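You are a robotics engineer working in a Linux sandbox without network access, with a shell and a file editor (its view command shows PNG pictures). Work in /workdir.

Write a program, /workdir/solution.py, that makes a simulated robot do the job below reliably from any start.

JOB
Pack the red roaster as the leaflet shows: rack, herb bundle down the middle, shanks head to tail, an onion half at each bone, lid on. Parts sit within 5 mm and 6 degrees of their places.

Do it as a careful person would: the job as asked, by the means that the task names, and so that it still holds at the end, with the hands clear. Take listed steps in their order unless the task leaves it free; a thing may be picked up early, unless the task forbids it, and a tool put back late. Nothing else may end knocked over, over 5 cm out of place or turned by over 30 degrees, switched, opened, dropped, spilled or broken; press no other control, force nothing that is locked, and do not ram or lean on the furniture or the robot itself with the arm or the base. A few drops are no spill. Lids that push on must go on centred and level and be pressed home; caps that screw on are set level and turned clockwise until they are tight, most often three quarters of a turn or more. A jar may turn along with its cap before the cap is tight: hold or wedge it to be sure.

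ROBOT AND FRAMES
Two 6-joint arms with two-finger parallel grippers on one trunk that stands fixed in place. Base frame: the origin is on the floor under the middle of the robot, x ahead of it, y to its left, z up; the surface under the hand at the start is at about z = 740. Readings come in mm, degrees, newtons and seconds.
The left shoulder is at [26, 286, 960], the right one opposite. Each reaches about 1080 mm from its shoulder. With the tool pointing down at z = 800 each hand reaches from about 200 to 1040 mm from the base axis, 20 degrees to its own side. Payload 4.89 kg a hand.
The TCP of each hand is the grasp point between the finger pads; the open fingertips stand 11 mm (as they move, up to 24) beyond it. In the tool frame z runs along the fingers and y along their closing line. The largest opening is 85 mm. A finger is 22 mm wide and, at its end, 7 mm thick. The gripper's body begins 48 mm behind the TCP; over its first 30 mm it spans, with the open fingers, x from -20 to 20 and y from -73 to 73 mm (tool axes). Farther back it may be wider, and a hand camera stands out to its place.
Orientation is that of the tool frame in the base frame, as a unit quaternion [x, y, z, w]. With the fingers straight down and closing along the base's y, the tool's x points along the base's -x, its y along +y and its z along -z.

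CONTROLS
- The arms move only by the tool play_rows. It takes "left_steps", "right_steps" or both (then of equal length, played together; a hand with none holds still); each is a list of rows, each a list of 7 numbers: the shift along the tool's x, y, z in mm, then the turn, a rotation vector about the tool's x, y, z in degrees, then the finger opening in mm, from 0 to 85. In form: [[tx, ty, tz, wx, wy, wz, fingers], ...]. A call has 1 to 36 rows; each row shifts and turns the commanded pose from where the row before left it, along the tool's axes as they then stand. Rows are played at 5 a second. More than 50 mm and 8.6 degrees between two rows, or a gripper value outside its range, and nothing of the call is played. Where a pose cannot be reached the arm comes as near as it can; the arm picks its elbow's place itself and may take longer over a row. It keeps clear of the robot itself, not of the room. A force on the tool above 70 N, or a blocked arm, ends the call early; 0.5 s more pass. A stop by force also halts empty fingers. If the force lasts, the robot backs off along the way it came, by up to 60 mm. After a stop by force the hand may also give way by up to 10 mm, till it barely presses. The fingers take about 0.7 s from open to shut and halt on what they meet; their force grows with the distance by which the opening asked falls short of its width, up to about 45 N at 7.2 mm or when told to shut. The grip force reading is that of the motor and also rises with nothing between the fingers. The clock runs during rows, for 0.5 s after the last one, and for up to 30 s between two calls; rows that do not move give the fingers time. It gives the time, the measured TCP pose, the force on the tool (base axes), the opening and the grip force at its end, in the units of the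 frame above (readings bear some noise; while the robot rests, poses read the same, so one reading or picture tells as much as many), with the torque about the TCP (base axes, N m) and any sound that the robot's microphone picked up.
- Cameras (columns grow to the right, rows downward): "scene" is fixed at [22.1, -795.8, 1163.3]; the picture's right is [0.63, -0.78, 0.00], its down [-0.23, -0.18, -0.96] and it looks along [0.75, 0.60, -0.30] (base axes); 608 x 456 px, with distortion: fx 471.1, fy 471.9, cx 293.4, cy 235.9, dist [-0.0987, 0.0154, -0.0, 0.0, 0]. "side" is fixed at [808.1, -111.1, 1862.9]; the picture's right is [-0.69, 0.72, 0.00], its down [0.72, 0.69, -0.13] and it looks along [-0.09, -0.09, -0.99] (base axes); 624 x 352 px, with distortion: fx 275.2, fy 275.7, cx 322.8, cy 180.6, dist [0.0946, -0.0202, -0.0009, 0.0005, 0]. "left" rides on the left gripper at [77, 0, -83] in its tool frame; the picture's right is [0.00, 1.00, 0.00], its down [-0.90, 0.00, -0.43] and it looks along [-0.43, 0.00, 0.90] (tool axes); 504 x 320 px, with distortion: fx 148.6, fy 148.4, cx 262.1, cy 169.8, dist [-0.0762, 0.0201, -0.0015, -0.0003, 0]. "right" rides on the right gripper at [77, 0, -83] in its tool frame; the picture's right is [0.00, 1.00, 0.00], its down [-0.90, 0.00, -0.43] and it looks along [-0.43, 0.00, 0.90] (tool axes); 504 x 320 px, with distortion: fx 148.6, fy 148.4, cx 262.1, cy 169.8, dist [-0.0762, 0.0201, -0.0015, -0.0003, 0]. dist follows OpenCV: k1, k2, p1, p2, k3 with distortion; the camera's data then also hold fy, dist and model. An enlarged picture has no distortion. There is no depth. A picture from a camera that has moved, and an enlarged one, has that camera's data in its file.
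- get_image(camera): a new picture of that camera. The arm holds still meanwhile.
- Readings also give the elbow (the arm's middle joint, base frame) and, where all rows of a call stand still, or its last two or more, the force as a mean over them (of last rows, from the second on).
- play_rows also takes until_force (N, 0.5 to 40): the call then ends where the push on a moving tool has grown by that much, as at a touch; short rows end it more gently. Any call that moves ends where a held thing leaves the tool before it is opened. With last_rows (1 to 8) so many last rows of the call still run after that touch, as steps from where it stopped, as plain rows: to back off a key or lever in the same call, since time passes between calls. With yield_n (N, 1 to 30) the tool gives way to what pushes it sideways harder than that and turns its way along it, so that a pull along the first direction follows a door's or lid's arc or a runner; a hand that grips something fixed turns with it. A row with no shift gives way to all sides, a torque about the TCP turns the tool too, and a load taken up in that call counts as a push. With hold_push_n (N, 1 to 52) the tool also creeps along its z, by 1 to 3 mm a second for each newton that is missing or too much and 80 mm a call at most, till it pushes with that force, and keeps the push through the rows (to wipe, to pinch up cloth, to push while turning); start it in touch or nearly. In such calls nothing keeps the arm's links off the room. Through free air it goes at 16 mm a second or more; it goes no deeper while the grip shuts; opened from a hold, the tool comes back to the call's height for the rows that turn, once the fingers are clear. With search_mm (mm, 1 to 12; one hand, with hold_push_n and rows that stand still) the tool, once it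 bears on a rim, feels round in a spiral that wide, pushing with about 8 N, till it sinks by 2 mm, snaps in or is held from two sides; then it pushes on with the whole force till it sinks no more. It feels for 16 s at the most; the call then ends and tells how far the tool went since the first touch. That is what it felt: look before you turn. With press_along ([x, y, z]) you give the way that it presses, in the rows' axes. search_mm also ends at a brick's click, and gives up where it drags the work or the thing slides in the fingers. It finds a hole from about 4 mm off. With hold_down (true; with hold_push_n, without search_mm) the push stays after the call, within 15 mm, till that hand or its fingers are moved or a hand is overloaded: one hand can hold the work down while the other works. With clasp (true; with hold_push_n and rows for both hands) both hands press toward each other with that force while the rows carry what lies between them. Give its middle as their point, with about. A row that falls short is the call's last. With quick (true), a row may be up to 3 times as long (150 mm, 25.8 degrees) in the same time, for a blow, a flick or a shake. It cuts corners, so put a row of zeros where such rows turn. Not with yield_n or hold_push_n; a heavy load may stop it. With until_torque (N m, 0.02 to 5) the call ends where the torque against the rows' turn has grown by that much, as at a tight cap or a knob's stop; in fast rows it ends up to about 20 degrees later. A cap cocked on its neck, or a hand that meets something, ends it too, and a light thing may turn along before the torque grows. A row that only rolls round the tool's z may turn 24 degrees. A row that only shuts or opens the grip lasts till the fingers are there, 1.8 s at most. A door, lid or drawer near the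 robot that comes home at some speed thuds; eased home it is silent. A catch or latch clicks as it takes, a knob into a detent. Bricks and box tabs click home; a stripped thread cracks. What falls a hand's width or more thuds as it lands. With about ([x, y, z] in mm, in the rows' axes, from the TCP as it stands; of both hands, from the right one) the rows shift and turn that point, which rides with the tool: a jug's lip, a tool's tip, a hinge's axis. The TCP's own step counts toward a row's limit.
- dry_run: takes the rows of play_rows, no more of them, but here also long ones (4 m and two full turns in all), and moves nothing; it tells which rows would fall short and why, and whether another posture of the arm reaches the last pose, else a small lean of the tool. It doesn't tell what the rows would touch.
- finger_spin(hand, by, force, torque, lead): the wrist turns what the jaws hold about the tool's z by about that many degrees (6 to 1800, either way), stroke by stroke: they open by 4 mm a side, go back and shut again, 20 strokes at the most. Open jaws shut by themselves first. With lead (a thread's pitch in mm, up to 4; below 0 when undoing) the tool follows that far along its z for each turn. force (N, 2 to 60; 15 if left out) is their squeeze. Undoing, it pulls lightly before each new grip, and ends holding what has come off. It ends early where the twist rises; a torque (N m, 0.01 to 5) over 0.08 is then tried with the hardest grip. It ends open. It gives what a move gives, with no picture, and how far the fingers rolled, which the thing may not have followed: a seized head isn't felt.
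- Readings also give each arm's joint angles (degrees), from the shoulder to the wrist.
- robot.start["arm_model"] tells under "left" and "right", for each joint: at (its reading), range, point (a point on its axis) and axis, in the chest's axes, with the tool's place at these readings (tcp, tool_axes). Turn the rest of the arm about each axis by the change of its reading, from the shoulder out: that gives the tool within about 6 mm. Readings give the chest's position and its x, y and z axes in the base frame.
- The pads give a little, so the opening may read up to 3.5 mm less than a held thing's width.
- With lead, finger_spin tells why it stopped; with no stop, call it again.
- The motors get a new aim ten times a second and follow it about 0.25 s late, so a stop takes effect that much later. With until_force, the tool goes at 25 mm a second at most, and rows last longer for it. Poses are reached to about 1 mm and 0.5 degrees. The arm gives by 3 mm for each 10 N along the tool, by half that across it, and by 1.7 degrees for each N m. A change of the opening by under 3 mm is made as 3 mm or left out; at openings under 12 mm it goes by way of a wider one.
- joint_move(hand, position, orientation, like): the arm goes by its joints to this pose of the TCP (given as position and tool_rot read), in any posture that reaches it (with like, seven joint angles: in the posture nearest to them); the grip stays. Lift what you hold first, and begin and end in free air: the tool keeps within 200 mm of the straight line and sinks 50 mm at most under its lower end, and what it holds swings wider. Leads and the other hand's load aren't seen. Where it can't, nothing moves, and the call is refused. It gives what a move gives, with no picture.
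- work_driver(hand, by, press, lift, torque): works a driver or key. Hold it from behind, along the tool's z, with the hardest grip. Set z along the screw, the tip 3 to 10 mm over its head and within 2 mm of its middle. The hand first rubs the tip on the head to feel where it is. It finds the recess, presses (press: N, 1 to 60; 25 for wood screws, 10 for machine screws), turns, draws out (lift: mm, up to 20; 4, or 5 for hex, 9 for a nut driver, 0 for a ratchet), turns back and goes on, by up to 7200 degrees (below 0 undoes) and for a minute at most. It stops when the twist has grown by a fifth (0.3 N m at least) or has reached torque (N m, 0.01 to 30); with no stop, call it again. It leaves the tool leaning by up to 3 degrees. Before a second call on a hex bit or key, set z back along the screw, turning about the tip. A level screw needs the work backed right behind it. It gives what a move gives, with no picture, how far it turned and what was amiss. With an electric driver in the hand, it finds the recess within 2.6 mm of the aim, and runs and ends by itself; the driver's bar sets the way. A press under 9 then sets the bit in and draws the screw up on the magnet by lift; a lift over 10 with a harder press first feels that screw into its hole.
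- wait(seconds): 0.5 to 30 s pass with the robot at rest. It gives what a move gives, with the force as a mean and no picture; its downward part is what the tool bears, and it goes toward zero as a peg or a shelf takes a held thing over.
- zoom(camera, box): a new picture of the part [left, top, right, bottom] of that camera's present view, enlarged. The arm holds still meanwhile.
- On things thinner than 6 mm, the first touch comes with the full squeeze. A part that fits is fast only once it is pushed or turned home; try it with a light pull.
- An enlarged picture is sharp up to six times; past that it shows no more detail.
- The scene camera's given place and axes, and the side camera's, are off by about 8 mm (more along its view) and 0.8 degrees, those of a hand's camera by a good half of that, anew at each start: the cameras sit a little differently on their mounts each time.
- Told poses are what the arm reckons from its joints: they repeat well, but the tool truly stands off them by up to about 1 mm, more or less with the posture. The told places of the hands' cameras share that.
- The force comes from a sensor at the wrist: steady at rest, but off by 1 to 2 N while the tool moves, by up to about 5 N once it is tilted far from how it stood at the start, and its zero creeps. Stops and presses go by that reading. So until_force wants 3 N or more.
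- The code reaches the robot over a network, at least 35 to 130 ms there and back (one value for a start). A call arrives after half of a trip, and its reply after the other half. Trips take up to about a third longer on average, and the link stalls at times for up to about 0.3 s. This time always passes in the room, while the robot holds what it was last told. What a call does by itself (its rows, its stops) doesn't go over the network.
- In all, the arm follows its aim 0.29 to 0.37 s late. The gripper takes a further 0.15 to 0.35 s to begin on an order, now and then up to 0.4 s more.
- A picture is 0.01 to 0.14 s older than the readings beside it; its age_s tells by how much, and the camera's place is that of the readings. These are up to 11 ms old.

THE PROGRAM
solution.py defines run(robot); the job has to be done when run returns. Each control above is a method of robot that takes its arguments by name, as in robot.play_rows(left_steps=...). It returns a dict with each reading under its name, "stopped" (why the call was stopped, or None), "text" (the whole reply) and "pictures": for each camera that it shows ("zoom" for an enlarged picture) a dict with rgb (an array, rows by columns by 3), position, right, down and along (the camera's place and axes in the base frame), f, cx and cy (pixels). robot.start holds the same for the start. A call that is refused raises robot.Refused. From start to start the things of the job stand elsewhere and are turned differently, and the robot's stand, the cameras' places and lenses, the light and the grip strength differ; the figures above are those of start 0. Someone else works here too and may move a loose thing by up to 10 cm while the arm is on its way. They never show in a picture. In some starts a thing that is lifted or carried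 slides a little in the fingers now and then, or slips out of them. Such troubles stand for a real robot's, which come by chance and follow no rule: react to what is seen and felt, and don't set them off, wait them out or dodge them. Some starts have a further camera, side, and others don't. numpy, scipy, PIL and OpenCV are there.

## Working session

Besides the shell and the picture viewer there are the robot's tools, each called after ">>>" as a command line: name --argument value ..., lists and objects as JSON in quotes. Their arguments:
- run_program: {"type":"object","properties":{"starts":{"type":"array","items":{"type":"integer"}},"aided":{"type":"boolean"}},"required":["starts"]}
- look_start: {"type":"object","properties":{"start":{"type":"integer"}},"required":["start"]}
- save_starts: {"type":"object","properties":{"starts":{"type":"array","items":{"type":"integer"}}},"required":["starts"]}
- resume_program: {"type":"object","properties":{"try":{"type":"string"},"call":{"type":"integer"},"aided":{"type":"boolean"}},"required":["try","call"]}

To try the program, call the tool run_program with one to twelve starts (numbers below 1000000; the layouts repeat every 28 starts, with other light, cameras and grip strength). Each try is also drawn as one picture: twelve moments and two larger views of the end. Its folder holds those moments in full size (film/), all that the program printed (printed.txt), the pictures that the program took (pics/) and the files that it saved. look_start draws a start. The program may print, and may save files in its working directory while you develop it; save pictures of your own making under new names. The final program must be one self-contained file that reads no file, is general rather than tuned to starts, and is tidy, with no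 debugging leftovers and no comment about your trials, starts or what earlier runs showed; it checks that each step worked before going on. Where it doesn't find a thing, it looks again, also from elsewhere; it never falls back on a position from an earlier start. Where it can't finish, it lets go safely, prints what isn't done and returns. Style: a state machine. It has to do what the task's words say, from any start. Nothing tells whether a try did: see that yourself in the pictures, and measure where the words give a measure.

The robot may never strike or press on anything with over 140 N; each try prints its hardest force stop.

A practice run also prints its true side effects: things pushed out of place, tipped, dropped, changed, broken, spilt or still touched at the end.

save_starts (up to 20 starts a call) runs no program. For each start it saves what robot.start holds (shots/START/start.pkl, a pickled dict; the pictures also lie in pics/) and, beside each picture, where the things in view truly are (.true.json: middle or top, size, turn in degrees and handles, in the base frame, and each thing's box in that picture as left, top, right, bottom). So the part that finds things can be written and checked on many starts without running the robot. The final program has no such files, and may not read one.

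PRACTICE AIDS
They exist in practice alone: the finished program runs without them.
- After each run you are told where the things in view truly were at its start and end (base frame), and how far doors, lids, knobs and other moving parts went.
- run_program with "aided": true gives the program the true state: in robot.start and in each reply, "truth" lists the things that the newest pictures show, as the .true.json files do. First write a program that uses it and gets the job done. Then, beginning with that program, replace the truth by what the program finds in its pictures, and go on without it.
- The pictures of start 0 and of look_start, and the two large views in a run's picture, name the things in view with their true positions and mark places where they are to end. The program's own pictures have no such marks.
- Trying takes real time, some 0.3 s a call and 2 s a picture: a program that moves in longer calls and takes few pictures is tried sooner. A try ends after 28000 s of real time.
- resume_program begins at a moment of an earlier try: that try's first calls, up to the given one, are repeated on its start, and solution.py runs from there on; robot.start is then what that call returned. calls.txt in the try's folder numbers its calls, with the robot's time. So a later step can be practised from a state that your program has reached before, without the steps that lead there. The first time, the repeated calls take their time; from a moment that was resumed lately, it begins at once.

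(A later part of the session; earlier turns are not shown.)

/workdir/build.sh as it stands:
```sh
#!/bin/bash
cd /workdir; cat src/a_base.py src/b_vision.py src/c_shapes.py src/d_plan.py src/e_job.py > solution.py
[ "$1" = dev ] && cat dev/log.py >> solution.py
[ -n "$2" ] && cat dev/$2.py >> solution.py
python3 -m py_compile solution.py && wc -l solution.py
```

```bash
cd /workdir && cat src/d_plan.py; cat src/b_vision.py; cat dev/log.py
```

```text
# ---------------------------------------------------------------------------------------------
# Planning how to take a part from where it lies to where it should lie

ROOMY = 12.0                # more clearance than this gains nothing
TIGHTEST = -2.0             # and with less than this no grip is tried
APPROACH = 60.0             # the hand comes and goes slowly over this length
LIFT = 70.0                 # a part has to be within reach up to this far over where it rests
NUDGE = 36.0                # how far the fingers push a thing that they cannot grip
WRIST = 70.0                # room needed round the middle of a wrist joint

Stance = namedtuple("Stance", "cost pose floor")    # pose: of the part
Plan = namedtuple("Plan", "grip start goal pick_margin put_margin")


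class Thing:
    """A part that has been seen."""

    def __init__(self, shape, pose):
        self.shape, self.pose = shape, pose
        self.is_level = self.is_staged = False
        self.bumps = []             # where fingertips were stopped on their way to it
        self.corrections = self.nudges = 0


def raised(pose, height):
    return shift(0, 0, height) @ pose


def backed(tool, length=APPROACH):
    """A tool pose drawn back from the part: as steeply up as the plane of the jaws allows."""
    return shift(*length * unit([0, 0, 1] - tool[2, 1] * tool[:3, 1])) @ tool


@functools.lru_cache(maxsize=None)
def gripper_points(opening):
    """Points all over the fingers, and on the connector, camera and wrist behind them."""
    points = [(x, side * y, z)
              for half, corners in finger_blocks(opening)
              for a, b in zip(corners, corners[1:] + corners[:1])
              for y, z in np.linspace(a, b, int(np.hypot(*np.subtract(a, b)) / 5) + 1, False)
              for x in np.linspace(-half, half, 5) for side in (1, -1)]
    points += itertools.product((-54, -42, -31), (-20, 0, 20), (-73, -92, -111))
    points += [(x, y, z) for x, z in ((85, -73), (97, -95), (64, -83)) for y in (-13, 0, 13)]
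    return np.concatenate([points] + [oval(40, 40, 2, 16) + [0, 0, z] for z in (-93, -135, -175)])


def clearance(points, things):
    """The least distance from these points to these things, up to ROOMY. Firm things give less."""
    points, room = points[points[:, 2] < TABLE + 105], ROOMY
    for thing in things:
        near = points[np.hypot(*(points - thing.pose[:3, 3]).T[:2]) < thing.shape.size + ROOMY]
        if len(near):
            least = thing.shape.distance(apply(inverse(thing.pose), near)).min()
            room = min(room, least, 2 * least if thing.shape.firm else least)
    return room


def hand_room(tool, opening, floor, others):
    """The clearance of the gripper at a pose and on its ways from there, and its lowest point."""
    points = apply(tool, gripper_points(round(opening)))
    lowest = points[:, 2].min()
    room = clearance(points, others) if lowest > floor + 1.5 else -np.inf
    if room < TIGHTEST:
        return room, lowest
    tips = points[points[:, 2] < lowest + 10]
    swept = [points[::3] + way for way in np.linspace(0, (backed(tool) - tool)[:3, 3], 6)]
    swept += [tips + [0, 0, 12], tips + [0, 0, 24]]
    return min(room, clearance(np.concatenate(swept), others)), lowest


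def wrist_is_clear(arm, tool, things):
    joints = arm.wrist(tool)
    lowest = joints[:, 2].min() - WRIST
    return lowest > TABLE + 105 or lowest > TABLE and all(
        thing.shape.distance(apply(inverse(thing.pose), joints)).min() > WRIST for thing in things)


def stance(shape, pose, cost=0.0):
    """A part with the floor that it rests on. The height of a leaning part is less sure."""
    floor = apply(pose, shape.points)[:, 2].min() - 2.0 * (tilt_of(pose) > 1)
    return Stance(cost, pose, max(floor, TABLE))


def best_stance(arm, jaws, stances, others, least_room, budget, kerb=TABLE, bumps=()):
    """The cheapest of these stances for the jaws, with its full cost; None if all are over budget.

    Under the height kerb, and near the bumps, the fingers might meet something that is not known.
    """
    best = None
    for cost, pose, floor in stances:
        tool = pose @ jaws.tool
        cost += (tilt_of(tool @ DOWN) / 30) ** 2 + 0.004 * abs(arm.reach(tool)[1])
        for bump, tip in itertools.product(bumps, fingertips(tool, jaws.width)):
            cost += 1.5 / (1 + (np.hypot(*(bump - tip)[:2]) / 10) ** 2)
        if cost < budget and all(map(arm.reaches, (tool, raised(tool, LIFT), backed(tool)))):
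            room, lowest = hand_room(tool, jaws.width + 4, floor, others)
            if room >= least_room and wrist_is_clear(arm, tool, others):
                cost += 12 / (room + 3) + 0.15 * max(0.0, max(floor + 4, kerb) - lowest)
                if cost < budget:
                    best, budget = Stance(cost, pose, floor), cost
    return best


def finger_margin(jaws, held, others, widest=8):
    """How far to open each finger from the part: as near to it as to anything else."""
    def least_gap(margin):
        opening = jaws.width + 2 * margin
        return min(margin, hand_room(held.pose @ jaws.tool, opening, held.floor, others)[0])

    return max((margin for margin in (2, 3, 4, 6, 8) if margin <= widest), key=least_gap)


def plan_transfer(arm, thing, goals, others, mishaps):
    """The best grip by which an arm can take a thing to one of these stances, or None.

    After mishaps a sure hold counts for more and room for less, and the choice is varied.
    """
    shape, chance = thing.shape, np.random.default_rng(mishaps)
    least_room = max(TIGHTEST, 0.5 - 0.5 * mishaps - 1.5 * thing.is_staged)
    starts = [stance(shape, thing.pose @ turn) for turn in shape.turns()]
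    grips = [grip._replace(cost=grip.cost * (1 + 0.3 * mishaps) + chance.uniform(0, 0.4 * mishaps))
             for grip in shape.grips(thing.pose)]
    best, budget = None, np.inf
    for grip in sorted(grips, key=lambda grip: grip.cost):
        if grip.cost >= budget:
            break
        pick = best_stance(arm, grip.entry, starts, others, least_room, budget - grip.cost,
                           TABLE + BOARD + 2, thing.bumps)
        put = pick and best_stance(arm, grip.hold, goals, others, least_room,
                                   budget - grip.cost - pick.cost)
        if put:
            best, budget = (grip, pick, put), grip.cost + put.cost + pick.cost
    if best is None:
        return None
    grip, pick, put = best
    widest = (8, 3, 2)[len(thing.bumps) // 2 % 3]
    return Plan(grip, pick.pose, put.pose, finger_margin(grip.entry, pick, others, widest),
                finger_margin(grip.hold, put, others))


def shoulders(points, heading):
    """Stances of the shut fingertips from which to push these points: the lower, the better.

    Where there is no room behind the part, the fingers press on its top and draw it.
    """
    frame = level(*points.mean(0), heading)
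    local = apply(inverse(frame), points)
    for across in np.linspace(-0.3, 0.3, 5) * np.ptp(local[:, 1]):
        strip = local[np.abs(local[:, 1] - across) < 9]
        top = strip[:, 2].max()
        for depth, behind in ((12, 10), (8, 10), (4, 10), (0, 0), (0, -4), (0, -8)):
            back = strip[strip[:, 2] > top - depth - 0.5, 0].min() - behind
            yield Stance(0.4 * (12 - depth) + 0.04 * abs(across) + 0.15 * max(0, -behind),
                         frame @ shift(back, across, top - depth), TABLE + 4)


def plan_nudge(arm, thing, others, target, mishaps):
    """A tool pose from which to push a piece of food toward free room, and the way; or None.

    Fingers that point back against the way tend to slide off.
    """
    chance, angles = np.random.default_rng(mishaps), (0, -15, 15, -30, 30)
    points = apply(thing.pose, thing.shape.points[::3])
    firm = [other for other in others if other.shape.firm]
    ways = [(0.05 * gap(shift(*way) @ thing.pose, target) + chance.uniform(0, 0.3 * mishaps)
             - 0.5 * clearance(points + way, others), way) for way in oval(NUDGE, NUDGE, 2, 16)]
    best, budget = None, np.inf
    for cost, way in sorted(ways, key=lambda pair: pair[0])[:4]:
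        stances = [start._replace(cost=cost + start.cost + chance.uniform(0, 0.2 * mishaps))
                   for start in shoulders(points, np.degrees(np.arctan2(way[1], way[0])))]
        for lean, pitch, yaw in itertools.product(angles, angles, range(0, 360, 45)):
            jaws, risk = pinch((0, 0, 0), 0.0, 0.0, lean, pitch, yaw).hold, 0.15 * max(0, pitch)
            start = best_stance(arm, jaws, stances, others, 0.5, budget - risk)
            if start and hand_room(shift(*way) @ start.pose @ jaws.tool, 0, TABLE, firm)[0] > 0:
                best, budget = (start.pose @ jaws.tool, way), start.cost + risk
    return best


# ---------------------------------------------------------------------------------------------
# Fitting a pose to what is seen

# Leeways: how far a fit may shift and turn from its first guess, in the part's axes.
LOOSE = (40, 40, 40, 40, 40, 40)
FLAT = (40, 40, 0.05, 0.02, 0.02, 40)


def sight_planes(view, pixels, normals):
    """The planes through the camera and these short lines in its picture: normals and offsets."""
    along = np.c_[-normals[:, 1], normals[:, 0]]
    planes = unit(np.cross(view.rays(pixels), view.rays(pixels + along)))
    return planes, planes @ view.eye


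def crossing(views, points):
    """Where two cameras' lines of sight through these points meet, and by how much they miss."""
    first, second = (unit(point - view.eye) for view, point in zip(views, points))
    far = np.linalg.lstsq(np.c_[first, -second], views[1].eye - views[0].eye, rcond=None)[0]
    ends = views[0].eye + far[0] * first, views[1].eye + far[1] * second
    return (ends[0] + ends[1]) / 2, np.linalg.norm(ends[0] - ends[1])


def settle(pose, points, planes, offsets, guess, leeway, scale):
    """The pose that lays the part's points into their planes. Also gives each point's miss."""
    stiff = 1 / np.square(leeway)
    for _ in range(4):
        miss = (apply(pose, points) * planes).sum(1) - offsets
        local = planes @ pose[:3, :3]
        slope = np.c_[local, np.radians(np.cross(points, local))]
        weight = 0.25 / (1 + (miss / scale) ** 2) ** 2
        step = np.linalg.solve((slope.T * weight) @ slope + np.diag(stiff),
                               -(slope.T * weight) @ miss - stiff * untwist(inverse(guess) @ pose))
        pose = pose @ twist(step)
    return pose, (apply(pose, points) * planes).sum(1) - offsets


def find_edges(shape, view, points, normals, span):
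    """Where the picture turns from strong colour to pale, within span mm along each normal.

    Gives the pixels, whether each is an edge, and whether each point is in sight.
    """
    pixels = view.project(points)
    offsets = np.linspace(-span - 3, span + 3, 61)
    pace = offsets[1] - offsets[0]
    per_mm = normals / view.mm_per_pixel(points)[:, None]
    probes = pixels[:, None] + per_mm[:, None] * offsets[:, None]
    profiles = np.array(shape.pallors(*np.moveaxis(sample(view.colour, probes), -1, 0)))
    blur = max(0.8, span / 6, np.median(view.mm_per_pixel(points))) / pace
    rise = gaussian_filter1d(profiles, blur, order=1, mode="nearest") * blur * 2.5
    contrast = rise / (gaussian_filter1d(profiles, blur, mode="nearest") + 10)
    hidden = gaussian_filter1d(1.0 - view.sees(probes), blur, mode="nearest") > 0.05
    peak = (rise >= np.roll(rise, 1, -1)) & (rise > np.roll(rise, -1, -1))
    contrast *= peak & ~hidden & (np.abs(offsets) <= span)
    score = contrast * np.exp(-0.5 * (offsets / span) ** 2)
    kind, row = score.max(2).argmax(0), np.arange(len(points))
    best = score[kind, row].argmax(1).clip(1, 59)
    before, top, after = (rise[kind, row, best + k] for k in (-1, 0, 1))
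    fine = (0.5 * (before - after) / np.minimum(before - 2 * top + after, -1e-6)).clip(-1, 1)
    found = contrast[kind, row, best] > 0.22
    return pixels + per_mm * (offsets[best] + fine * pace)[:, None], found, ~hidden[:, 30]


def fit_outline(shape, views, guess, leeway, spans):
    """Fit a shape's outline to pictures. Gives the pose and the share of the outline that fits."""
    pose, share = guess, 0.0
    for span in spans:
        points, planes, offsets, in_sight = [], [], [], 0
        for view in views:
            outline, normals = shape.outline(view, pose)
            if len(outline) < 5:
                continue
            pixels, found, visible = find_edges(shape, view, apply(pose, outline), normals, span)
            plane, offset = sight_planes(view, pixels[found], normals[found])
            points.append(outline[found])
            planes.append(plane)
            offsets.append(offset)
            in_sight += (visible | found).sum()
        if sum(map(len, points)) < 15:
            return pose, 0.0
        pose, miss = settle(pose, np.concatenate(points), np.concatenate(planes),
                            np.concatenate(offsets), guess, leeway, max(1.2, span / 2))
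        share = (np.abs(miss) < shape.slack).sum() / max(in_sight, 40)
    return pose, share


def rectify(view, frame, half, pace):
    """The picture as it lies on a frame's x-y plane, and which of its pixels were in sight."""
    x, y = (np.arange(-size, size + pace / 2, pace) for size in half)
    points = apply(frame, np.stack([*np.meshgrid(x, y), np.zeros((len(y), len(x)))], -1))
    pixels = view.project(points).astype(np.float32)
    fine = pace / max(view.mm_per_pixel(frame[:3, 3]), 0.05)
    colour = blurred(view.colour, fine / 2) if fine > 2 else view.colour
    image = cv2.remap(colour, pixels, None, cv2.INTER_LINEAR, borderMode=cv2.BORDER_REPLICATE)
    return image, cv2.remap(view.free, pixels, None, cv2.INTER_NEAREST) > 0, points


def hues(colour):
    """How much more red, and more blue, than green there is, as logarithms."""
    logs = np.log(colour + 6.0)
    return logs[..., 0] - logs[..., 1], logs[..., 2] - logs[..., 1]


def ramp(value, low, high):
    """0 at low and beyond, 1 at high and beyond."""
    return np.clip((value - low) / (high - low), 0, 1)


# ---------------------------------------------------------------------------------------------
# The rack, known by its holes. Its frame lies in the top of its plate, x along its length.

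HOLE_PITCH = (17.74, 17.64)
HOLES = np.array([(i, j) for i in range(-5, 6) for j in range(-3, 4)
                  if abs(i) + abs(j) <= 6 and (j or abs(i) < 4)])
PLATE = 9.2                 # top of the plate over the rack's feet


def hole_spots(view, frame, half):
    """The middles of dark dots that are a hole's size on this plane."""
    pace = 0.6
    image, in_sight, points = rectify(view, frame, half, pace)
    shade = np.log(image.mean(2) + 8)
    ring = cv2.circle(np.zeros((21, 21), np.uint8), (10, 10), 10, 1, 1)
    depth = cv2.erode(blurred(shade, 1.2), ring) - blurred(shade, 2)
    clear = cv2.erode(in_sight.astype(np.uint8), ring, borderValue=0) > 0
    peaks = (depth == cv2.dilate(depth, np.ones((15, 15)))) & (depth > 0.1) & clear
    grid = np.stack(np.mgrid[-8:9, -8:9][::-1], -1)
    spots = []
    for row, column in zip(*np.nonzero(peaks)):
        patch = shade[row - 8:row + 9, column - 8:column + 9]
        dark = np.clip((shade[row, column] - patch) / depth[row, column] + 0.75, 0, 0.4)
        dark *= np.linalg.norm(grid, axis=-1) < 8.5
        middle = (dark[..., None] * grid).sum((0, 1)) / dark.sum() * pace
        spots.append(points[row, column] + frame[:3, :2] @ middle)
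    return np.reshape(spots, (-1, 3))


def largest_lattice(spots):
    """The largest square grid among plane points: its cells and the points that fill them."""
    best = np.zeros((0, 2), int), np.zeros(0, int)
    if len(spots) < 12:
        return best
    tree = cKDTree(spots)
    for seed in range(len(spots)):
        step = spots[tree.query(spots[seed], 2)[1][1]] - spots[seed]
        miss, near = tree.query(spots[seed] + [-step[1], step[0]])
        if seed in best[1] or miss > 3 or not 13 < np.linalg.norm(step) < 24:
            continue
        mapping = np.r_[np.c_[step, spots[near] - spots[seed], spots[seed]], [[0, 0, 1]]]
        for size in (1, 2, 3, 5, 7, 10):
            cells = np.array(list(itertools.product(range(-size, size + 1), repeat=2)))
            miss, index = tree.query(cv2.perspectiveTransform(cells[None] * 1.0, mapping)[0])
            cells, index = cells[miss < 3], index[miss < 3]
            mapping = cv2.findHomography(cells * 1.0, spots[index])[0] if len(cells) > 5 else None
            if mapping is None:
                break
        if mapping is not None and len(cells) == len(set(index)) > len(best[0]):
            best = cells, index
    return best


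def hole_points(cells):
    """Where these cells of the grid of holes lie in the rack's frame."""
    return np.c_[cells * HOLE_PITCH, np.zeros(len(cells))]


def flat_fit(points, spots):
    """The level pose that lays these points of the rack on these spots."""
    axes = np.linalg.lstsq(np.c_[points[:, :2], np.ones(len(points))], spots, rcond=None)[0]
    return level(*axes[2], np.degrees(np.arctan2(axes[0, 1], axes[0, 0])))


def fit_holes(sightings, guess, leeway=LOOSE):
    """The rack's pose from sightings (view, holes, their pixels), and which holes fit it."""
    planes, offsets = zip(*(sight_planes(view, pixels, np.tile(normal, (len(pixels), 1)))
                            for normal in np.eye(2) for view, _, pixels in sightings))
    points = np.concatenate([holes for _, holes, _ in sightings] * 2)
    pose = guess
    for scale in (30, 3, 0.7):
        pose, miss = settle(pose, points, np.concatenate(planes), np.concatenate(offsets),
                            guess, leeway, scale)
    return pose, np.hypot(*miss.reshape(2, -1)) < 1.5


def find_holes(view, frame, half):
    """Search a plane for the rack. Gives its pose, the holes seen and their pixels, or None."""
    spots = hole_spots(view, frame, half)
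    cells, index = largest_lattice(apply(inverse(frame), spots)[:, :2])
    if len(cells) < 24:
        return None
    known = set(map(tuple, HOLES))
    layouts = [turned - np.round(turned.mean(0)).astype(int) + offset
               for turned in (cells, cells[:, ::-1] * [1, -1])
               for offset in itertools.product(range(-3, 4), repeat=2)]
    hits = [np.array([tuple(cell) in known for cell in layout]) for layout in layouts]
    best = np.argmax([hit.sum() - 0.01 * np.abs(layout.mean(0)).sum()
                      for hit, layout in zip(hits, layouts)])
    points, spots = hole_points(layouts[best][hits[best]]), spots[index[hits[best]]]
    guess = frame @ flat_fit(points, apply(inverse(frame), spots))
    pose, good = fit_holes([(view, points, view.project(spots))], guess)
    points, pixels = points[good], view.project(spots[good])
    if abs(yaw_of(pose)) > 90:
        pose, points = pose @ turn_z(180), -points
    return (pose, points, pixels) if len(points) >= 24 and pose[2, 3] > TABLE - 25 else None


def calibrate(sightings):
    """The camera's true place on its mount, from pictures of the rack lying flat on the table.

    Gives the correction, the rack's pose and the largest mean miss of any picture, in mm.
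    """
    def rack_at(q):
        return level(q[0], q[1], TABLE + PLATE + q[2], q[3])

    def misses(q):
        for view, points, pixels in sightings:
            world = apply(rack_at(q), points)
            yield (view.project(world, view.told @ twist(q[4:])) - pixels) * view.mm_per_pixel(
                world)[:, None]

    def residuals(q):
        doubts = np.r_[q[2] / 0.3, q[4:7] / 6.0, q[7:] / 0.7]
        return np.r_[np.concatenate(list(misses(q))).ravel(), doubts]

    view, points, pixels = sightings[0]
    flat = flat_fit(points, view.on_plane(pixels, TABLE + PLATE))
    first = np.r_[flat[:2, 3], 0, yaw_of(flat), np.zeros(6)]
    q = least_squares(residuals, first, loss="soft_l1", f_scale=1.0).x
    return twist(q[4:]), rack_at(q), max(np.linalg.norm(miss, axis=1).mean() for miss in misses(q))


# ---- development logging
import pickle, time as _time, os as _os
from PIL import Image as _Image
np.set_printoptions(linewidth=200,suppress=True,precision=1)
_LOG=open('log.txt','w')
def log(*a): print(*a,file=_LOG,flush=True)
_print=print
def print(*a,**k):
    if 'file' not in k: _print(*a,file=_LOG,flush=True)
    if not str(a[0]).startswith('Setback'): _print(*a,**k)
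_K={'red roaster':ROASTER,'red roaster lid':LID,'seared lamb shank':SHANK,'red onion half':ONION,'herb bundle':HERB,'roasting rack':RACK}
_S=dict(truth=[],n=0,clock=0,pics=[],calls=0,state='')
def _tpose(t):
    c=list(t['centre']);n=t['name']
    if 'roaster' in n: c[2]=t['foot_top_z'][0]
    if 'rack' in n: c[2]=t['foot_top_z'][0]+PLATE
    return level(*c,t['yaw']+(0 if 'shank' in n else 90))
def _d(p): return '(%.1f,%.1f,%.1f y%.1f p%.1f r%.1f)'%(*p[:3,3],yaw_of(p),pitch_of(p),roll_of(p))
def _vs(shape,p):
    T=[t for t in _S['truth'] if _K.get(t['name']) is shape]
    if not T: return ''
    t=min(T,key=lambda t:gap(_tpose(t),p));q=_tpose(t)
    return ' ERR(%.1f,%.1f,%.1f y%.1f t%d)'%(*(p-q)[:3,3],wrap(yaw_of(p)-yaw_of(q),shape.period) if shape is not ONION else 0,t['tilt'])
class _Robot:
    def __init__(s,r): s.r=r;s.start=r.start;s.Refused=r.Refused
    def zoom(s,**k):
        r=s.r.zoom(**k);_S['truth']=r.get('truth',_S['truth']);_S['last']=r['pictures']['zoom'];_S['calls']+=1;return r
    def play_rows(s,**k):
        r=s.r.play_rows(**k);_S['truth']=r.get('truth',_S['truth']);_S['clock']=r['clock'];_S['calls']+=1
        a='left' if 'left_steps' in k else 'right';rows=np.array(k[a+'_steps'])
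        if 'until_force' in k or 'hold_push_n' in k or r['stopped'] or not rows[:,:6].any():
            log('    #%d'%_S['calls'],a[0],len(rows),'rows ask %.1f'%rows[-1,6],'->',r[a+'_position'],'F',r[a+'_ft_force'],'w',r[a+'_width'],'f',r[a+'_finger_force'],(r['stopped'] or '')[:90])
        if r['stopped'] and 'left the tool' in r['stopped'] and _S.get('lift'): log('    SLIP after %.1fs moved'%(r['clock']-_S['lift'][0]),np.subtract(r[a+'_position'],_S['lift'][1]),_S['state'])
        snd=[l for l in r['text'].split('\n') if 'sound' in l or 'heard' in l]
        if snd: log('    SOUND',snd)
        return r
    def __getattr__(s,n): return getattr(s.r,n)
_pic=Arm.picture
def _picture(s,points):
    v=_pic(s,points);v.index=len(_S['pics'])
    _S['pics'].append(dict(label=_S['state'],arm=s.name,camera=s.camera,opening=s.opening,picture=_S['last'],truth=_S['truth'],mount=s.mount,things=[(t.shape.name,t.pose,t.is_level) for t in _S['job'].things]))
    return v
Arm.picture=_picture
def _wrap_state(name):
    f=getattr(Job,name)
    def g(s,*a):
        _S['state']=name;log('%s t=%.0f call %d pic %d'%(name.upper(),_S['clock'],_S['calls'],len(_S['pics'])),s.thing.shape.name if s.thing else '',s.arm.name)
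        if name=='carry': _S['lift']=(_S['clock'],s.arm.pose[:3,3])
        r=f(s,*a)
        if name=='calibrate':
            for arm in s.calibrated: log('   mount',arm.name,np.round(untwist(arm.mount),2).tolist())
        if name=='take_stock':
            for t in s.things: log('   stock',t.shape.name,_d(t.pose))
        if name=='inspect':
            log('   roaster',_d(s.roaster.pose),_vs(ROASTER,s.roaster.pose),'filled',list(s.filled))
            T=[t for t in _S['truth'] if t['name']=='red roaster']
            for t in s.contents():
                o='   in: %s %s'%(t.shape.name,_d(inverse(s.roaster.pose)@t.pose))
                U=[u for u in _S['truth'] if _K.get(u['name']) is t.shape]
                if T and U: u=min(U,key=lambda u:gap(_tpose(u),t.pose));o+=' TRUE %s t%d'%(_d(inverse(_tpose(T[0]))@_tpose(u)),u['tilt'])
                log(o)
        if name=='make_plan' and s.plan:
            p=s.plan;h=p.grip.hold.tool@DOWN;oth=s.others(s.thing)
            log('   plan hold',_d(h),'w%.1f'%p.grip.hold.width,'goal',_d(p.goal),'margins',p.pick_margin,p.put_margin,'room %.1f/%.1f'%tuple(hand_room(q@p.grip.hold.tool,p.grip.hold.width+4,0,oth)[0] for q in(p.start,p.goal)))
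        if name in('set_down',): log('   let go at',_d(s.thing.pose),_vs(s.thing.shape,s.thing.pose))
        return r
    g.__name__=name;setattr(Job,name,g)
for _n in 'find_rack calibrate take_stock search inspect choose nudge measure make_plan grasp carry set_down put_back recover finish'.split(): _wrap_state(_n)
_refit=Job.refit
def _refit2(s,thing,views):
    ok=_refit(s,thing,views);log('   refit',thing.shape.name,ok,'level' if thing.is_level else 'NOTLEVEL',_d(thing.pose),_vs(thing.shape,thing.pose),'share',_S.get('shares'));return ok
Job.refit=_refit2
_fl=Shape.flattened
def _fl2(s,views,pose,share,supports):
    _S['quiet']=True;r=_fl(s,views,pose,share,supports)
    _S['shares']='%.2f free %s'%(share,_d(pose))+('' if r is None else ' flat %.2f'%s.fit(views,r,FLAT,(2.5,))[1]);_S['quiet']=False;return r
Shape.flattened=_fl2
def _wrap_fit(c):
    f=c.fit
    def g(s,views,guess,*a,**k):
        r=f(s,views,guess,*a,**k)
        if len(views)==1 and _S['state'] in('grasp','carry'): log('   fit1',s.name,'pic',views[0].index,'share %.2f'%r[1],'delta',untwist(inverse(guess)@r[0]),_vs(s,r[0]),'guess',_vs(s,guess))
        return r
    c.fit=g
_wrap_fit(Shape);_wrap_fit(Rack)
_cal=calibrate
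def calibrate(sightings):
    r=_cal(sightings);log('   calib',len(sightings),'miss %.2f'%r[2],_d(r[1]),_vs(RACK,r[1]));return r
_scan=Job.scan
def _scan2(s,point,half,*a):
    n=len(s.things);t0=_time.time();_scan(s,point,half,*a);log('   scan',np.round(point),half,s.arm.name,'%.0fs'%(_time.time()-t0),[t.shape.name+_vs(t.shape,t.pose) for t in s.things[n:]])
Job.scan=_scan2
_fd=Job.feel_down
def _fd2(s,tool):
    h=_fd(s,tool);log('   rests %.1f over; off'%h,untwist(inverse(tool)@s.arm.pose),_vs(s.thing.shape,s.arm.pose@s.in_hand));return h
Job.feel_down=_fd2
def run(robot):
    j=_S['job']=Job(_Robot(robot));t0=_time.time()
    try: j.run()
    finally:
        log('END t=%.0f real %.0f setbacks %d transfers %d pics %d'%(_S['clock'],_time.time()-t0,j.setbacks,j.transfers,len(_S['pics'])))
        pickle.dump(_S['pics'],open('data.pkl','wb'))
_rec=Job.recover
def _rec2(s):
    if s.mishaps>11: raise GiveUp('dev: stuck')
    return _rec(s)
_rec2.__name__='recover';Job.recover=_rec2
MOST_TRANSFERS=60
_draw=Job.push
def _draw2(s,tool,way): log('   draw',_d(tool@DOWN),way);_draw(s,tool,way)
Job.push=_draw2
```

```bash
cd /workdir && ./build.sh dev && sed -n 1,40p dev/t41.py && (time timeout 550 python3 dev/t41.py 2>&1 | tail -20)
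```

```text
2078 solution.py
# ordinary refits of food: accuracy
exec(open('/workdir/dev/t39.py').read().split("if __name__")[0])
def cases2():
    out=[]
    for f in sorted(glob.glob('/workdir/runs/029*/data.pkl')+glob.glob('/workdir/runs/030*/data.pkl')):
        run=f.split('/')[-2];D=pickle.load(open(f,'rb'));i=0;n0=0
        while i<len(D)-1:
            if D[i]['label']==D[i+1]['label'] in('inspect','measure'):
                R=[p for n,p,l in D[i]['things'] if n=='roaster'][0];v=vw(D,i);ks=[]
                if not any(n=='lid' and p[2,3]>780 for n,p,l in D[i]['things']):
                  for k,(n,p,l) in enumerate(D[i]['things']):
                    s=NAMES[n]
                    if s.firm: continue
                    inside=oval_distance(apply(inverse(R),[p[:3,3]]),121,86)[0]<0
                    if D[i]['label']=='inspect' and not inside or D[i]['label']=='measure' and np.abs(v.project(p[:3,3])/v.size-.5).max()>.15: continue
                    T=[t for t in D[i]['truth'] if K.get(t['name']) is s]
                    if not T: continue
                    t=min(T,key=lambda t:np.linalg.norm(np.subtract(t['centre'],p[:3,3])))
                    if (t['tilt']<2 or s is HERB) and np.linalg.norm(np.subtract(t['centre'],p[:3,3]))<12: ks.append((run,i,k,t,[D[i],D[i+1]]))
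                if ks: out.append(ks[(i//2)%len(ks)])
                i+=2
            else: i+=1
    return out
if __name__=='__main__':
    if not os.path.exists('/tmp/cases2.pkl'): pickle.dump(cases2()[::2],open('/tmp/cases2.pkl','wb'))
    C=pickle.load(open('/tmp/cases2.pkl','rb'))
    with mp.Pool(2) as P: R=P.map(one,C)
    for lab in('measure','inspect'):
      for n in('shank','onion half','herb bundle'):
        Q=[r for r,c in zip(R,C) if r[3]==n and c[4][0]['label']==lab];e=np.array([r[6] for r in Q]);h=np.hypot(e[:,0],e[:,1])
        print(lab,n,len(Q),'ok',sum(r[4] for r in Q),'level',sum(r[5] for r in Q),'rms %.2f max %.2f'%(np.sqrt((h**2).mean()),h.max()),'mean',e.mean(0),'share %.2f min %.2f'%(np.mean([r[11] for r in Q]),min(r[11] for r in Q)))
measure shank 40 ok 40 level 40 rms 1.26 max 3.15 mean [ 0.26  0.36 -0.02] share 0.92 min 0.76
measure onion half 26 ok 26 level 26 rms 0.96 max 1.74 mean [ 0.13 -0.03  0.01] share 0.81 min 0.71
measure herb bundle 15 ok 15 level 15 rms 1.33 max 2.42 mean [ 0.2  -0.09 -0.  ] share 0.88 min 0.79
inspect shank 36 ok 36 level 36 rms 1.24 max 2.41 mean [ 0.13 -0.46  0.2 ] share 0.80 min 0.70
inspect onion half 9 ok 9 level 9 rms 0.97 max 1.73 mean [ 0.04 -0.17  0.2 ] share 0.84 min 0.68
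inspect herb bundle 40 ok 40 level 40 rms 1.16 max 1.92 mean [0.26 0.1  0.2 ] share 0.93 min 0.67
real	0m25.070s
user	0m48.322s
sys	0m0.458s
```

>>> run_program --starts '[300,301,302,303,304,305,306,307,308,309,310,311]' --aided true

```text
start 300: the program ran to its end; ended at 294 s after 198 calls; force stops 0; side effects: roaster rack on the floor; picture: runs/039_start300/film.png
truly, at the start (base frame, mm): red roaster middle [897.0, -180.0, 784.0], turned -85.0 degrees; roasting rack middle [885.0, 25.0, 771.0], turned -90.0 degrees; seared lamb shank middle [811.0, 278.0, 778.0], turned 94.0 degrees; red onion half middle [924.0, 247.0, 766.0], turned 87.0 degrees; seared lamb shank middle [819.0, 153.0, 778.0], turned 2.0 degrees; red onion half middle [941.0, 157.0, 766.0], turned -88.0 degrees; herb bundle middle [1075.0, 249.0, 761.0], turned 142.0 degrees; red roaster lid middle [870.0, -409.0, 770.0], turned -87.0 degrees
truly, at the end (base frame, mm): red roaster middle [897.0, -181.0, 784.0], turned -85.0 degrees; roasting rack middle [541.0, -412.0, 31.0], turned -80.0 degrees; seared lamb shank middle [811.0, 278.0, 778.0], turned 94.0 degrees; red onion half middle [924.0, 247.0, 766.0], turned 87.0 degrees; seared lamb shank middle [819.0, 153.0, 778.0], turned 2.0 degrees; red onion half middle [941.0, 157.0, 766.0], turned -88.0 degrees; herb bundle middle [1075.0, 249.0, 761.0], turned 142.0 degrees; red roaster lid middle [870.0, -409.0, 770.0], turned -87.0 degrees
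Cannot go on: no rack is to be seen
Not in place: rack, herb bundle, left shank, right shank, far onion half, near onion half, lid

start 301: the program ran to its end; ended at 754 s after 347 calls; force stops 0; side effects: none; picture: runs/039_start301/film.png
truly, at the start (base frame, mm): red roaster middle [761.0, -120.0, 784.0], turned -91.0 degrees; roasting rack middle [760.0, 67.0, 771.0], turned -88.0 degrees; seared lamb shank middle [563.0, 362.0, 761.0], turned -134.0 degrees; red onion half middle [783.0, 326.0, 766.0], turned 32.0 degrees; seared lamb shank middle [642.0, 220.0, 778.0], turned -2.0 degrees; red onion half middle [764.0, 216.0, 766.0], turned -92.0 degrees; herb bundle middle [930.0, 231.0, 749.0], turned -169.0 degrees; red roaster lid middle [707.0, -380.0, 770.0], turned 102.0 degrees; white prep board middle [736.0, 256.0, 746.0], turned -92.0 degrees
truly, at the end (base frame, mm): red roaster middle [761.0, -120.0, 784.0], turned -91.0 degrees; roasting rack middle [761.0, -120.0, 775.0], turned -91.0 degrees; seared lamb shank middle [788.0, -162.0, 779.0], turned 179.0 degrees; red onion half middle [691.0, -157.0, 767.0], turned 24.0 degrees; seared lamb shank middle [733.0, -78.0, 779.0], turned -1.0 degrees; red onion half middle [831.0, -83.0, 767.0], turned -71.0 degrees; herb bundle middle [761.0, -120.0, 762.0], turned -91.0 degrees; red roaster lid middle [762.0, -120.0, 850.0], turned 89.0 degrees
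The roaster is packed.

start 302: the program ran to its end; ended at 530 s after 265 calls; force stops 0; side effects: none; picture: runs/039_start302/film.png
truly, at the start (base frame, mm): red roaster middle [852.0, -262.0, 784.0], turned -88.0 degrees; roasting rack middle [835.0, -75.0, 771.0], turned -90.0 degrees; seared lamb shank middle [689.0, 148.0, 778.0], turned 180.0 degrees; red onion half middle [791.0, 151.0, 766.0], turned 99.0 degrees; seared lamb shank middle [743.0, 64.0, 778.0], turned 0.0 degrees; red onion half middle [865.0, 64.0, 766.0], turned -90.0 degrees; herb bundle middle [883.0, 158.0, 761.0], turned 54.0 degrees; red roaster lid middle [854.0, -503.0, 770.0], turned -89.0 degrees; white prep board middle [835.0, 103.0, 746.0], turned -90.0 degrees
truly, at the end (base frame, mm): red roaster middle [852.0, -262.0, 784.0], turned -88.0 degrees; roasting rack middle [853.0, -262.0, 775.0], turned -89.0 degrees; seared lamb shank middle [882.0, -302.0, 779.0], turned -178.0 degrees; red onion half middle [784.0, -301.0, 767.0], turned -55.0 degrees; seared lamb shank middle [822.0, -221.0, 779.0], turned 2.0 degrees; red onion half middle [919.0, -222.0, 767.0], turned -57.0 degrees; herb bundle middle [851.0, -262.0, 762.0], turned -88.0 degrees; red roaster lid middle [852.0, -261.0, 850.0], turned -88.0 degrees
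The rack is not where it was.
The roaster is packed.

start 303: the program ran to its end; ended at 876 s after 410 calls; force stops 0; side effects: none; picture: runs/039_start303/film.png
truly, at the start (base frame, mm): red roaster middle [778.0, -228.0, 784.0], turned -90.0 degrees; roasting rack middle [777.0, -37.0, 771.0], turned -92.0 degrees; seared lamb shank middle [723.0, 183.0, 778.0], turned 1.0 degrees; red onion half middle [834.0, 220.0, 766.0], turned 29.0 degrees; seared lamb shank middle [725.0, 105.0, 778.0], turned 1.0 degrees; red onion half middle [891.0, 105.0, 766.0], turned -16.0 degrees; herb bundle middle [935.0, 175.0, 761.0], turned 112.0 degrees; red roaster lid middle [763.0, -446.0, 770.0], turned 83.0 degrees
truly, at the end (base frame, mm): red roaster middle [778.0, -228.0, 784.0], turned -90.0 degrees; roasting rack middle [778.0, -229.0, 775.0], turned -90.0 degrees; seared lamb shank middle [805.0, -271.0, 779.0], turned 180.0 degrees; red onion half middle [708.0, -267.0, 767.0], turned 34.0 degrees; seared lamb shank middle [750.0, -188.0, 779.0], turned 1.0 degrees; red onion half middle [847.0, -190.0, 767.0], turned 28.0 degrees; herb bundle middle [775.0, -228.0, 762.0], turned 90.0 degrees; red roaster lid middle [778.0, -229.0, 850.0], turned 90.0 degrees
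The roaster is packed.

start 304: the program ran to its end; ended at 605 s after 289 calls; force stops 0; side effects: none; picture: runs/039_start304/film.png
truly, at the start (base frame, mm): red roaster middle [756.0, -221.0, 784.0], turned -93.0 degrees; roasting rack middle [785.0, -25.0, 771.0], turned -90.0 degrees; seared lamb shank middle [638.0, 224.0, 778.0], turned 1.0 degrees; red onion half middle [816.0, 227.0, 766.0], turned 101.0 degrees; seared lamb shank middle [693.0, 114.0, 778.0], turned 0.0 degrees; red onion half middle [833.0, 104.0, 766.0], turned 35.0 degrees; herb bundle middle [928.0, 87.0, 761.0], turned 75.0 degrees; red roaster lid middle [770.0, -443.0, 770.0], turned -88.0 degrees; white prep board middle [785.0, 153.0, 746.0], turned -90.0 degrees; leaflet middle [1048.0, -279.0, 873.0], turned -83.0 degrees
truly, at the end (base frame, mm): red roaster middle [756.0, -221.0, 784.0], turned -93.0 degrees; roasting rack middle [758.0, -222.0, 775.0], turned -94.0 degrees; seared lamb shank middle [782.0, -263.0, 779.0], turned 175.0 degrees; red onion half middle [828.0, -187.0, 767.0], turned 101.0 degrees; seared lamb shank middle [733.0, -179.0, 779.0], turned -2.0 degrees; red onion half middle [686.0, -255.0, 767.0], turned 165.0 degrees; herb bundle middle [756.0, -221.0, 762.0], turned 87.0 degrees; red roaster lid middle [756.0, -221.0, 850.0], turned -93.0 degrees
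The herb bundle is not where it was.
The roaster is packed.

start 305: the program ran to its end; ended at 624 s after 298 calls; force stops 0; side effects: none; picture: runs/039_start305/film.png
truly, at the start (base frame, mm): red roaster middle [857.0, -127.0, 784.0], turned -91.0 degrees; roasting rack middle [831.0, 60.0, 771.0], turned -90.0 degrees; seared lamb shank middle [727.0, 309.0, 778.0], turned -12.0 degrees; red onion half middle [846.0, 288.0, 766.0], turned 102.0 degrees; seared lamb shank middle [745.0, 205.0, 778.0], turned 3.0 degrees; red onion half middle [922.0, 246.0, 766.0], turned -173.0 degrees; herb bundle middle [1022.0, 234.0, 757.0], turned -119.0 degrees; red roaster lid middle [835.0, -337.0, 770.0], turned -90.0 degrees; white prep board middle [834.0, 250.0, 746.0], turned -87.0 degrees
truly, at the end (base frame, mm): red roaster middle [857.0, -127.0, 784.0], turned -91.0 degrees; roasting rack middle [857.0, -127.0, 775.0], turned -91.0 degrees; seared lamb shank middle [885.0, -169.0, 779.0], turned 179.0 degrees; red onion half middle [787.0, -165.0, 767.0], turned 99.0 degrees; seared lamb shank middle [829.0, -85.0, 779.0], turned 0.0 degrees; red onion half middle [928.0, -91.0, 767.0], turned -169.0 degrees; herb bundle middle [857.0, -127.0, 762.0], turned -91.0 degrees; red roaster lid middle [857.0, -128.0, 850.0], turned -91.0 degrees
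The roaster is packed.

start 306: the program ran to its end; ended at 1030 s after 540 calls; force stops 0; side effects: braise herbs broken; picture: runs/039_start306/film.png
truly, at the start (base frame, mm): red roaster middle [829.0, -225.0, 784.0], turned -89.0 degrees; roasting rack middle [863.0, -27.0, 771.0], turned -92.0 degrees; seared lamb shank middle [771.0, 218.0, 778.0], turned 32.0 degrees; red onion half middle [928.0, 197.0, 766.0], turned 160.0 degrees; seared lamb shank middle [784.0, 117.0, 778.0], turned 1.0 degrees; red onion half middle [925.0, 110.0, 766.0], turned -40.0 degrees; herb bundle middle [1020.0, 181.0, 761.0], turned -45.0 degrees; red roaster lid middle [846.0, -443.0, 770.0], turned -93.0 degrees
truly, at the end (base frame, mm): red roaster middle [829.0, -225.0, 784.0], turned -89.0 degrees; roasting rack middle [829.0, -222.0, 775.0], turned -89.0 degrees; seared lamb shank middle [771.0, 218.0, 778.0], turned 32.0 degrees; red onion half middle [928.0, 197.0, 766.0], turned 160.0 degrees; seared lamb shank middle [709.0, 10.0, 766.0], turned -42.0 degrees; red onion half middle [925.0, 110.0, 766.0], turned -40.0 degrees; herb bundle middle [830.0, -110.0, 746.0], turned -89.0 degrees; red roaster lid middle [846.0, -443.0, 770.0], turned -93.0 degrees
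The shank is not where it was.
The herb bundle is not where it was.
Cannot go on: dev: stuck
Not in place: herb bundle, left shank, right shank, far onion half, near onion half, lid

start 307: the program ran to its end; ended at 578 s after 283 calls; force stops 0; side effects: none; picture: runs/039_start307/film.png
truly, at the start (base frame, mm): red roaster middle [747.0, -276.0, 784.0], turned -85.0 degrees; roasting rack middle [673.0, -81.0, 771.0], turned 89.0 degrees; seared lamb shank middle [599.0, 141.0, 778.0], turned 10.0 degrees; red onion half middle [770.0, 131.0, 766.0], turned -90.0 degrees; seared lamb shank middle [648.0, 54.0, 778.0], turned 0.0 degrees; red onion half middle [773.0, 65.0, 766.0], turned -93.0 degrees; herb bundle middle [892.0, 83.0, 761.0], turned 88.0 degrees; red roaster lid middle [671.0, -500.0, 770.0], turned -90.0 degrees; white prep board middle [740.0, 92.0, 746.0], turned -90.0 degrees
truly, at the end (base frame, mm): red roaster middle [747.0, -276.0, 784.0], turned -85.0 degrees; roasting rack middle [749.0, -276.0, 775.0], turned -85.0 degrees; seared lamb shank middle [715.0, -236.0, 779.0], turned 7.0 degrees; red onion half middle [814.0, -233.0, 767.0], turned -63.0 degrees; seared lamb shank middle [779.0, -314.0, 779.0], turned -177.0 degrees; red onion half middle [682.0, -320.0, 767.0], turned -77.0 degrees; herb bundle middle [747.0, -277.0, 762.0], turned -85.0 degrees; red roaster lid middle [747.0, -277.0, 850.0], turned -85.0 degrees
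The roaster is packed.

start 308: the program ran to its end; ended at 1945 s after 954 calls; force stops 0; side effects: braise herbs broken; picture: runs/039_start308/film.png
truly, at the start (base frame, mm): red roaster middle [753.0, -324.0, 784.0], turned -88.0 degrees; roasting rack middle [750.0, -125.0, 771.0], turned -95.0 degrees; seared lamb shank middle [724.0, 101.0, 778.0], turned -1.0 degrees; red onion half middle [834.0, 146.0, 763.0], turned 82.0 degrees; seared lamb shank middle [723.0, 23.0, 778.0], turned -1.0 degrees; red onion half middle [839.0, 13.0, 766.0], turned 86.0 degrees; herb bundle middle [970.0, 123.0, 761.0], turned 180.0 degrees; red roaster lid middle [753.0, -538.0, 770.0], turned -89.0 degrees; white prep board middle [815.0, 61.0, 746.0], turned -91.0 degrees
truly, at the end (base frame, mm): red roaster middle [753.0, -324.0, 784.0], turned -88.0 degrees; roasting rack middle [755.0, -327.0, 775.0], turned 91.0 degrees; seared lamb shank middle [720.0, 25.0, 778.0], turned 179.0 degrees; red onion half middle [835.0, 148.0, 762.0], turned 81.0 degrees; seared lamb shank middle [764.0, -113.0, 766.0], turned 47.0 degrees; red onion half middle [684.0, -127.0, 754.0], turned 99.0 degrees; herb bundle middle [715.0, 93.0, 759.0], turned -88.0 degrees; red roaster lid middle [753.0, -538.0, 770.0], turned -89.0 degrees
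Cannot go on: dev: stuck
Not in place: herb bundle, left shank, right shank, far onion half, near onion half, lid

start 309: the program ran to its end; ended at 405 s after 198 calls; force stops 0; side effects: none; picture: runs/039_start309/film.png
truly, at the start (base frame, mm): red roaster middle [720.0, -330.0, 784.0], turned -94.0 degrees; roasting rack middle [751.0, -132.0, 771.0], turned -92.0 degrees; seared lamb shank middle [614.0, 116.0, 778.0], turned -180.0 degrees; red onion half middle [773.0, 90.0, 766.0], turned -87.0 degrees; seared lamb shank middle [625.0, 26.0, 778.0], turned 175.0 degrees; red onion half middle [750.0, 18.0, 766.0], turned -170.0 degrees; herb bundle middle [894.0, 18.0, 761.0], turned -41.0 degrees; red roaster lid middle [735.0, -537.0, 770.0], turned -90.0 degrees; white prep board middle [745.0, 49.0, 746.0], turned -87.0 degrees
truly, at the end (base frame, mm): red roaster middle [720.0, -330.0, 784.0], turned -94.0 degrees; roasting rack middle [720.0, -331.0, 775.0], turned -94.0 degrees; seared lamb shank middle [746.0, -373.0, 779.0], turned 176.0 degrees; red onion half middle [793.0, -297.0, 767.0], turned -62.0 degrees; seared lamb shank middle [695.0, -286.0, 779.0], turned -3.0 degrees; red onion half middle [647.0, -363.0, 767.0], turned -141.0 degrees; herb bundle middle [720.0, -331.0, 762.0], turned -94.0 degrees; red roaster lid middle [721.0, -331.0, 850.0], turned -94.0 degrees
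The roaster is packed.

start 310: the program ran to its end; ended at 624 s after 310 calls; force stops 0; side effects: none; picture: runs/039_start310/film.png
truly, at the start (base frame, mm): red roaster middle [718.0, -278.0, 784.0], turned -90.0 degrees; roasting rack middle [669.0, -90.0, 771.0], turned -89.0 degrees; seared lamb shank middle [685.0, 231.0, 762.0], turned 155.0 degrees; red onion half middle [775.0, 140.0, 766.0], turned -88.0 degrees; seared lamb shank middle [656.0, 57.0, 778.0], turned 2.0 degrees; red onion half middle [759.0, 44.0, 766.0], turned -91.0 degrees; herb bundle middle [914.0, 136.0, 761.0], turned -112.0 degrees; red roaster lid middle [754.0, -501.0, 770.0], turned -91.0 degrees; white prep board middle [746.0, 100.0, 746.0], turned -88.0 degrees
truly, at the end (base frame, mm): red roaster middle [718.0, -278.0, 784.0], turned -90.0 degrees; roasting rack middle [718.0, -279.0, 775.0], turned -90.0 degrees; seared lamb shank middle [746.0, -321.0, 779.0], turned -179.0 degrees; red onion half middle [647.0, -319.0, 767.0], turned -23.0 degrees; seared lamb shank middle [689.0, -237.0, 779.0], turned 1.0 degrees; red onion half middle [786.0, -240.0, 767.0], turned -61.0 degrees; herb bundle middle [718.0, -279.0, 762.0], turned -89.0 degrees; red roaster lid middle [718.0, -279.0, 850.0], turned -90.0 degrees
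The roaster is packed.

start 311: the program ran to its end; ended at 997 s after 476 calls; force stops 0; side effects: none; picture: runs/039_start311/film.png
truly, at the start (base frame, mm): red roaster middle [841.0, -236.0, 784.0], turned -88.0 degrees; roasting rack middle [855.0, -43.0, 771.0], turned -90.0 degrees; seared lamb shank middle [752.0, 198.0, 778.0], turned 165.0 degrees; red onion half middle [865.0, 192.0, 766.0], turned -90.0 degrees; seared lamb shank middle [743.0, 114.0, 778.0], turned 0.0 degrees; red onion half middle [859.0, 97.0, 766.0], turned 151.0 degrees; herb bundle middle [971.0, 204.0, 761.0], turned -59.0 degrees; red roaster lid middle [802.0, -440.0, 770.0], turned -89.0 degrees; white prep board middle [835.0, 153.0, 746.0], turned -90.0 degrees
truly, at the end (base frame, mm): red roaster middle [841.0, -236.0, 784.0], turned -89.0 degrees; roasting rack middle [841.0, -237.0, 775.0], turned -89.0 degrees; seared lamb shank middle [870.0, -278.0, 779.0], turned -178.0 degrees; red onion half middle [772.0, -277.0, 767.0], turned -78.0 degrees; seared lamb shank middle [812.0, -196.0, 779.0], turned 1.0 degrees; red onion half middle [910.0, -197.0, 767.0], turned 176.0 degrees; herb bundle middle [839.0, -233.0, 762.0], turned -87.0 degrees; red roaster lid middle [841.0, -237.0, 850.0], turned -89.0 degrees
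The roaster is packed.
```

```bash
cd /workdir && cat runs/039_start300/log.txt | cut -c1-220 | head -70
```

```text
FIND_RACK t=0 call 0 pic 0  left
CALIBRATE t=5 call 3 pic 1  right
   calib 5 miss 0.29 (884.7,24.4,749.0 y-0.1 p-0.0 r0.0)  ERR(-0.3,-0.6,-0.2 y-0.1 t0)
   calib 5 miss 0.25 (883.4,24.4,749.2 y-0.1 p-0.0 r0.0)  ERR(-1.6,-0.6,-0.0 y-0.1 t0)
   mount right [0.88, -2.24, -11.33, -0.04, -0.47, -0.07]
   mount left [0.25, 1.12, 1.87, -0.32, -0.12, 0.23]
TAKE_STOCK t=40 call 24 pic 11  left
   scan [903. 214.] 240 left 12s ['shank ERR(-1.5,-1.1,0.2 y0.2 t0)', 'shank ERR(-1.3,-0.3,-2.0 y0.2 t0)', 'onion half ERR(-1.8,-0.8,-0.4 y0.0 t0)', 'onion half ERR(-1.8,-0.4,-0.7 y0.0 t0)', 'herb bundle ERR(-1.5,-0.5,-1
   scan [ 883. -276.] 240 right 15s ['roaster ERR(-0.9,-1.8,-0.0 y-0.1 t0)', 'lid ERR(-1.1,-0.7,-0.8 y-0.4 t0)']
   stock rack (883.4,24.4,749.2 y-0.1 p-0.0 r0.0)
   stock shank (817.5,151.9,778.2 y2.2 p-0.0 r2.0)
   stock shank (809.7,277.7,776.0 y94.2 p1.7 r3.1)
   stock onion half (922.2,246.2,765.6 y-0.0 p-2.0 r0.4)
   stock onion half (939.2,156.6,765.3 y0.0 p-1.9 r-0.5)
   stock herb bundle (1073.5,248.5,759.6 y51.0 p1.5 r0.0)
   stock roaster (896.1,-181.8,740.0 y4.9 p0.0 r0.0)
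   stock lid (868.9,-409.7,739.2 y2.6 p0.6 r1.3)
INSPECT t=56 call 33 pic 15  right
   roaster (896.4,-180.9,740.0 y5.0 p0.0 r0.0)  ERR(-0.6,-0.9,-0.0 y0.0 t0) filled []
CHOOSE t=62 call 37 pic 17  right
MEASURE t=62 call 37 pic 17 rack right
   refit rack True level (884.6,24.3,749.2 y-0.0 p0.0 r-0.0)  ERR(-0.4,-0.7,0.0 y-0.0 t0) share 0.98 free (884.5,24.2,749.4 y-0.0 p0.2 r-0.0) flat 0.98
MAKE_PLAN t=66 call 41 pic 19 rack right
   plan hold (-79.0,-0.0,56.0 y90.0 p-0.0 r0.0) w26.0 goal (896.4,-180.9,753.2 y5.0 p0.0 r0.0) margins 8 8 room 12.0/3.2
GRASP t=66 call 41 pic 19 rack right
    #43 r 11 rows ask 42.0 -> [804.9, 23.0, 864.9] F [0.1, 0.2, 0.9] w 42.4 f 0.1 
   fit1 rack pic 19 share 0.95 delta [ 0.3  0.2 -0.  -0.   0.   0. ]  ERR(-0.1,-0.5,-0.0 y-0.0 t0) guess  ERR(-0.4,-0.7,0.0 y-0.0 t0)
    #45 r 24 rows ask 42.0 -> [805.3, 25.6, 804.8] F [0.0, -0.3, 0.6] w 42.4 f 0.0 
    #46 r 3 rows ask 0.0 -> [805.3, 25.7, 805.0] F [-1.2, 0.5, 1.6] w 26.0 f 34.4 
CARRY t=79 call 46 pic 20 rack right
Setback: the rack has left the hand
RECOVER t=84 call 48 pic 20 rack right
TAKE_STOCK t=84 call 48 pic 20 rack right
   scan [ 897. -181.] 240 right 11s []
   scan [ 897. -181.] 130 right 9s []
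   stock shank (817.5,151.9,778.2 y2.2 p-0.0 r2.0)
   stock shank (809.7,277.7,776.0 y94.2 p1.7 r3.1)
   stock onion half (922.2,246.2,765.6 y-0.0 p-2.0 r0.4)
   stock onion half (939.2,156.6,765.3 y0.0 p-1.9 r-0.5)
   stock herb bundle (1073.5,248.5,759.6 y51.0 p1.5 r0.0)
   stock roaster (896.4,-180.9,740.0 y5.0 p0.0 r0.0)
   stock lid (868.9,-409.7,739.2 y2.6 p0.6 r1.3)
INSPECT t=92 call 56 pic 24 rack right
   roaster (896.6,-181.4,740.0 y5.0 p0.0 r-0.0)  ERR(-0.4,-0.4,-0.0 y0.0 t0) filled []
CHOOSE t=96 call 60 pic 26 rack right
SEARCH t=96 call 60 pic 26 rack right
   scan [ 897. -181.] 110 right 6s []
   scan [ 897. -181.] 110 right 8s []
   scan [ 975. -104.] 160 right 8s []
   scan [ 975. -312.] 160 right 8s []
   scan [ 755. -104.] 160 right 10s []
   scan [ 755. -312.] 160 right 10s []
   scan [975. 104.] 160 left 16s []
   scan [755. 104.] 160 right 20s []
   scan [ 975. -520.] 160 right 13s []
   scan [ 755. -520.] 160 right 9s []
   scan [975. 312.] 160 left 15s []
   scan [755. 312.] 160 left 9s []
   scan [975. 520.] 160 left 9s []
   scan [755. 520.] 160 left 10s []
INSPECT t=177 call 119 pic 54 rack left
    #121 r 13 rows ask 0.0 -> [604.2, -389.1, 1031.7] F [-0.3, -0.5, 0.0] w 0.0 f 27.4 stopped in row 5 (right hand): the held thing left the tool; the commanded pose is now the
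    SLIP after 104.1s moved [-201.1 -414.8  226.7] inspect
    SOUND ['heard: thud']
Setback: stopped in row 5 (right hand): the held thing left the tool; the commanded pose is now the measured one
RECOVER t=183 call 121 pic 54 rack right
TAKE_STOCK t=183 call 121 pic 54 rack right
   scan [ 897. -181.] 240 right 10s []
   scan [ 897. -181.] 130 right 8s []
   stock shank (817.5,151.9,778.2 y2.2 p-0.0 r2.0)
```

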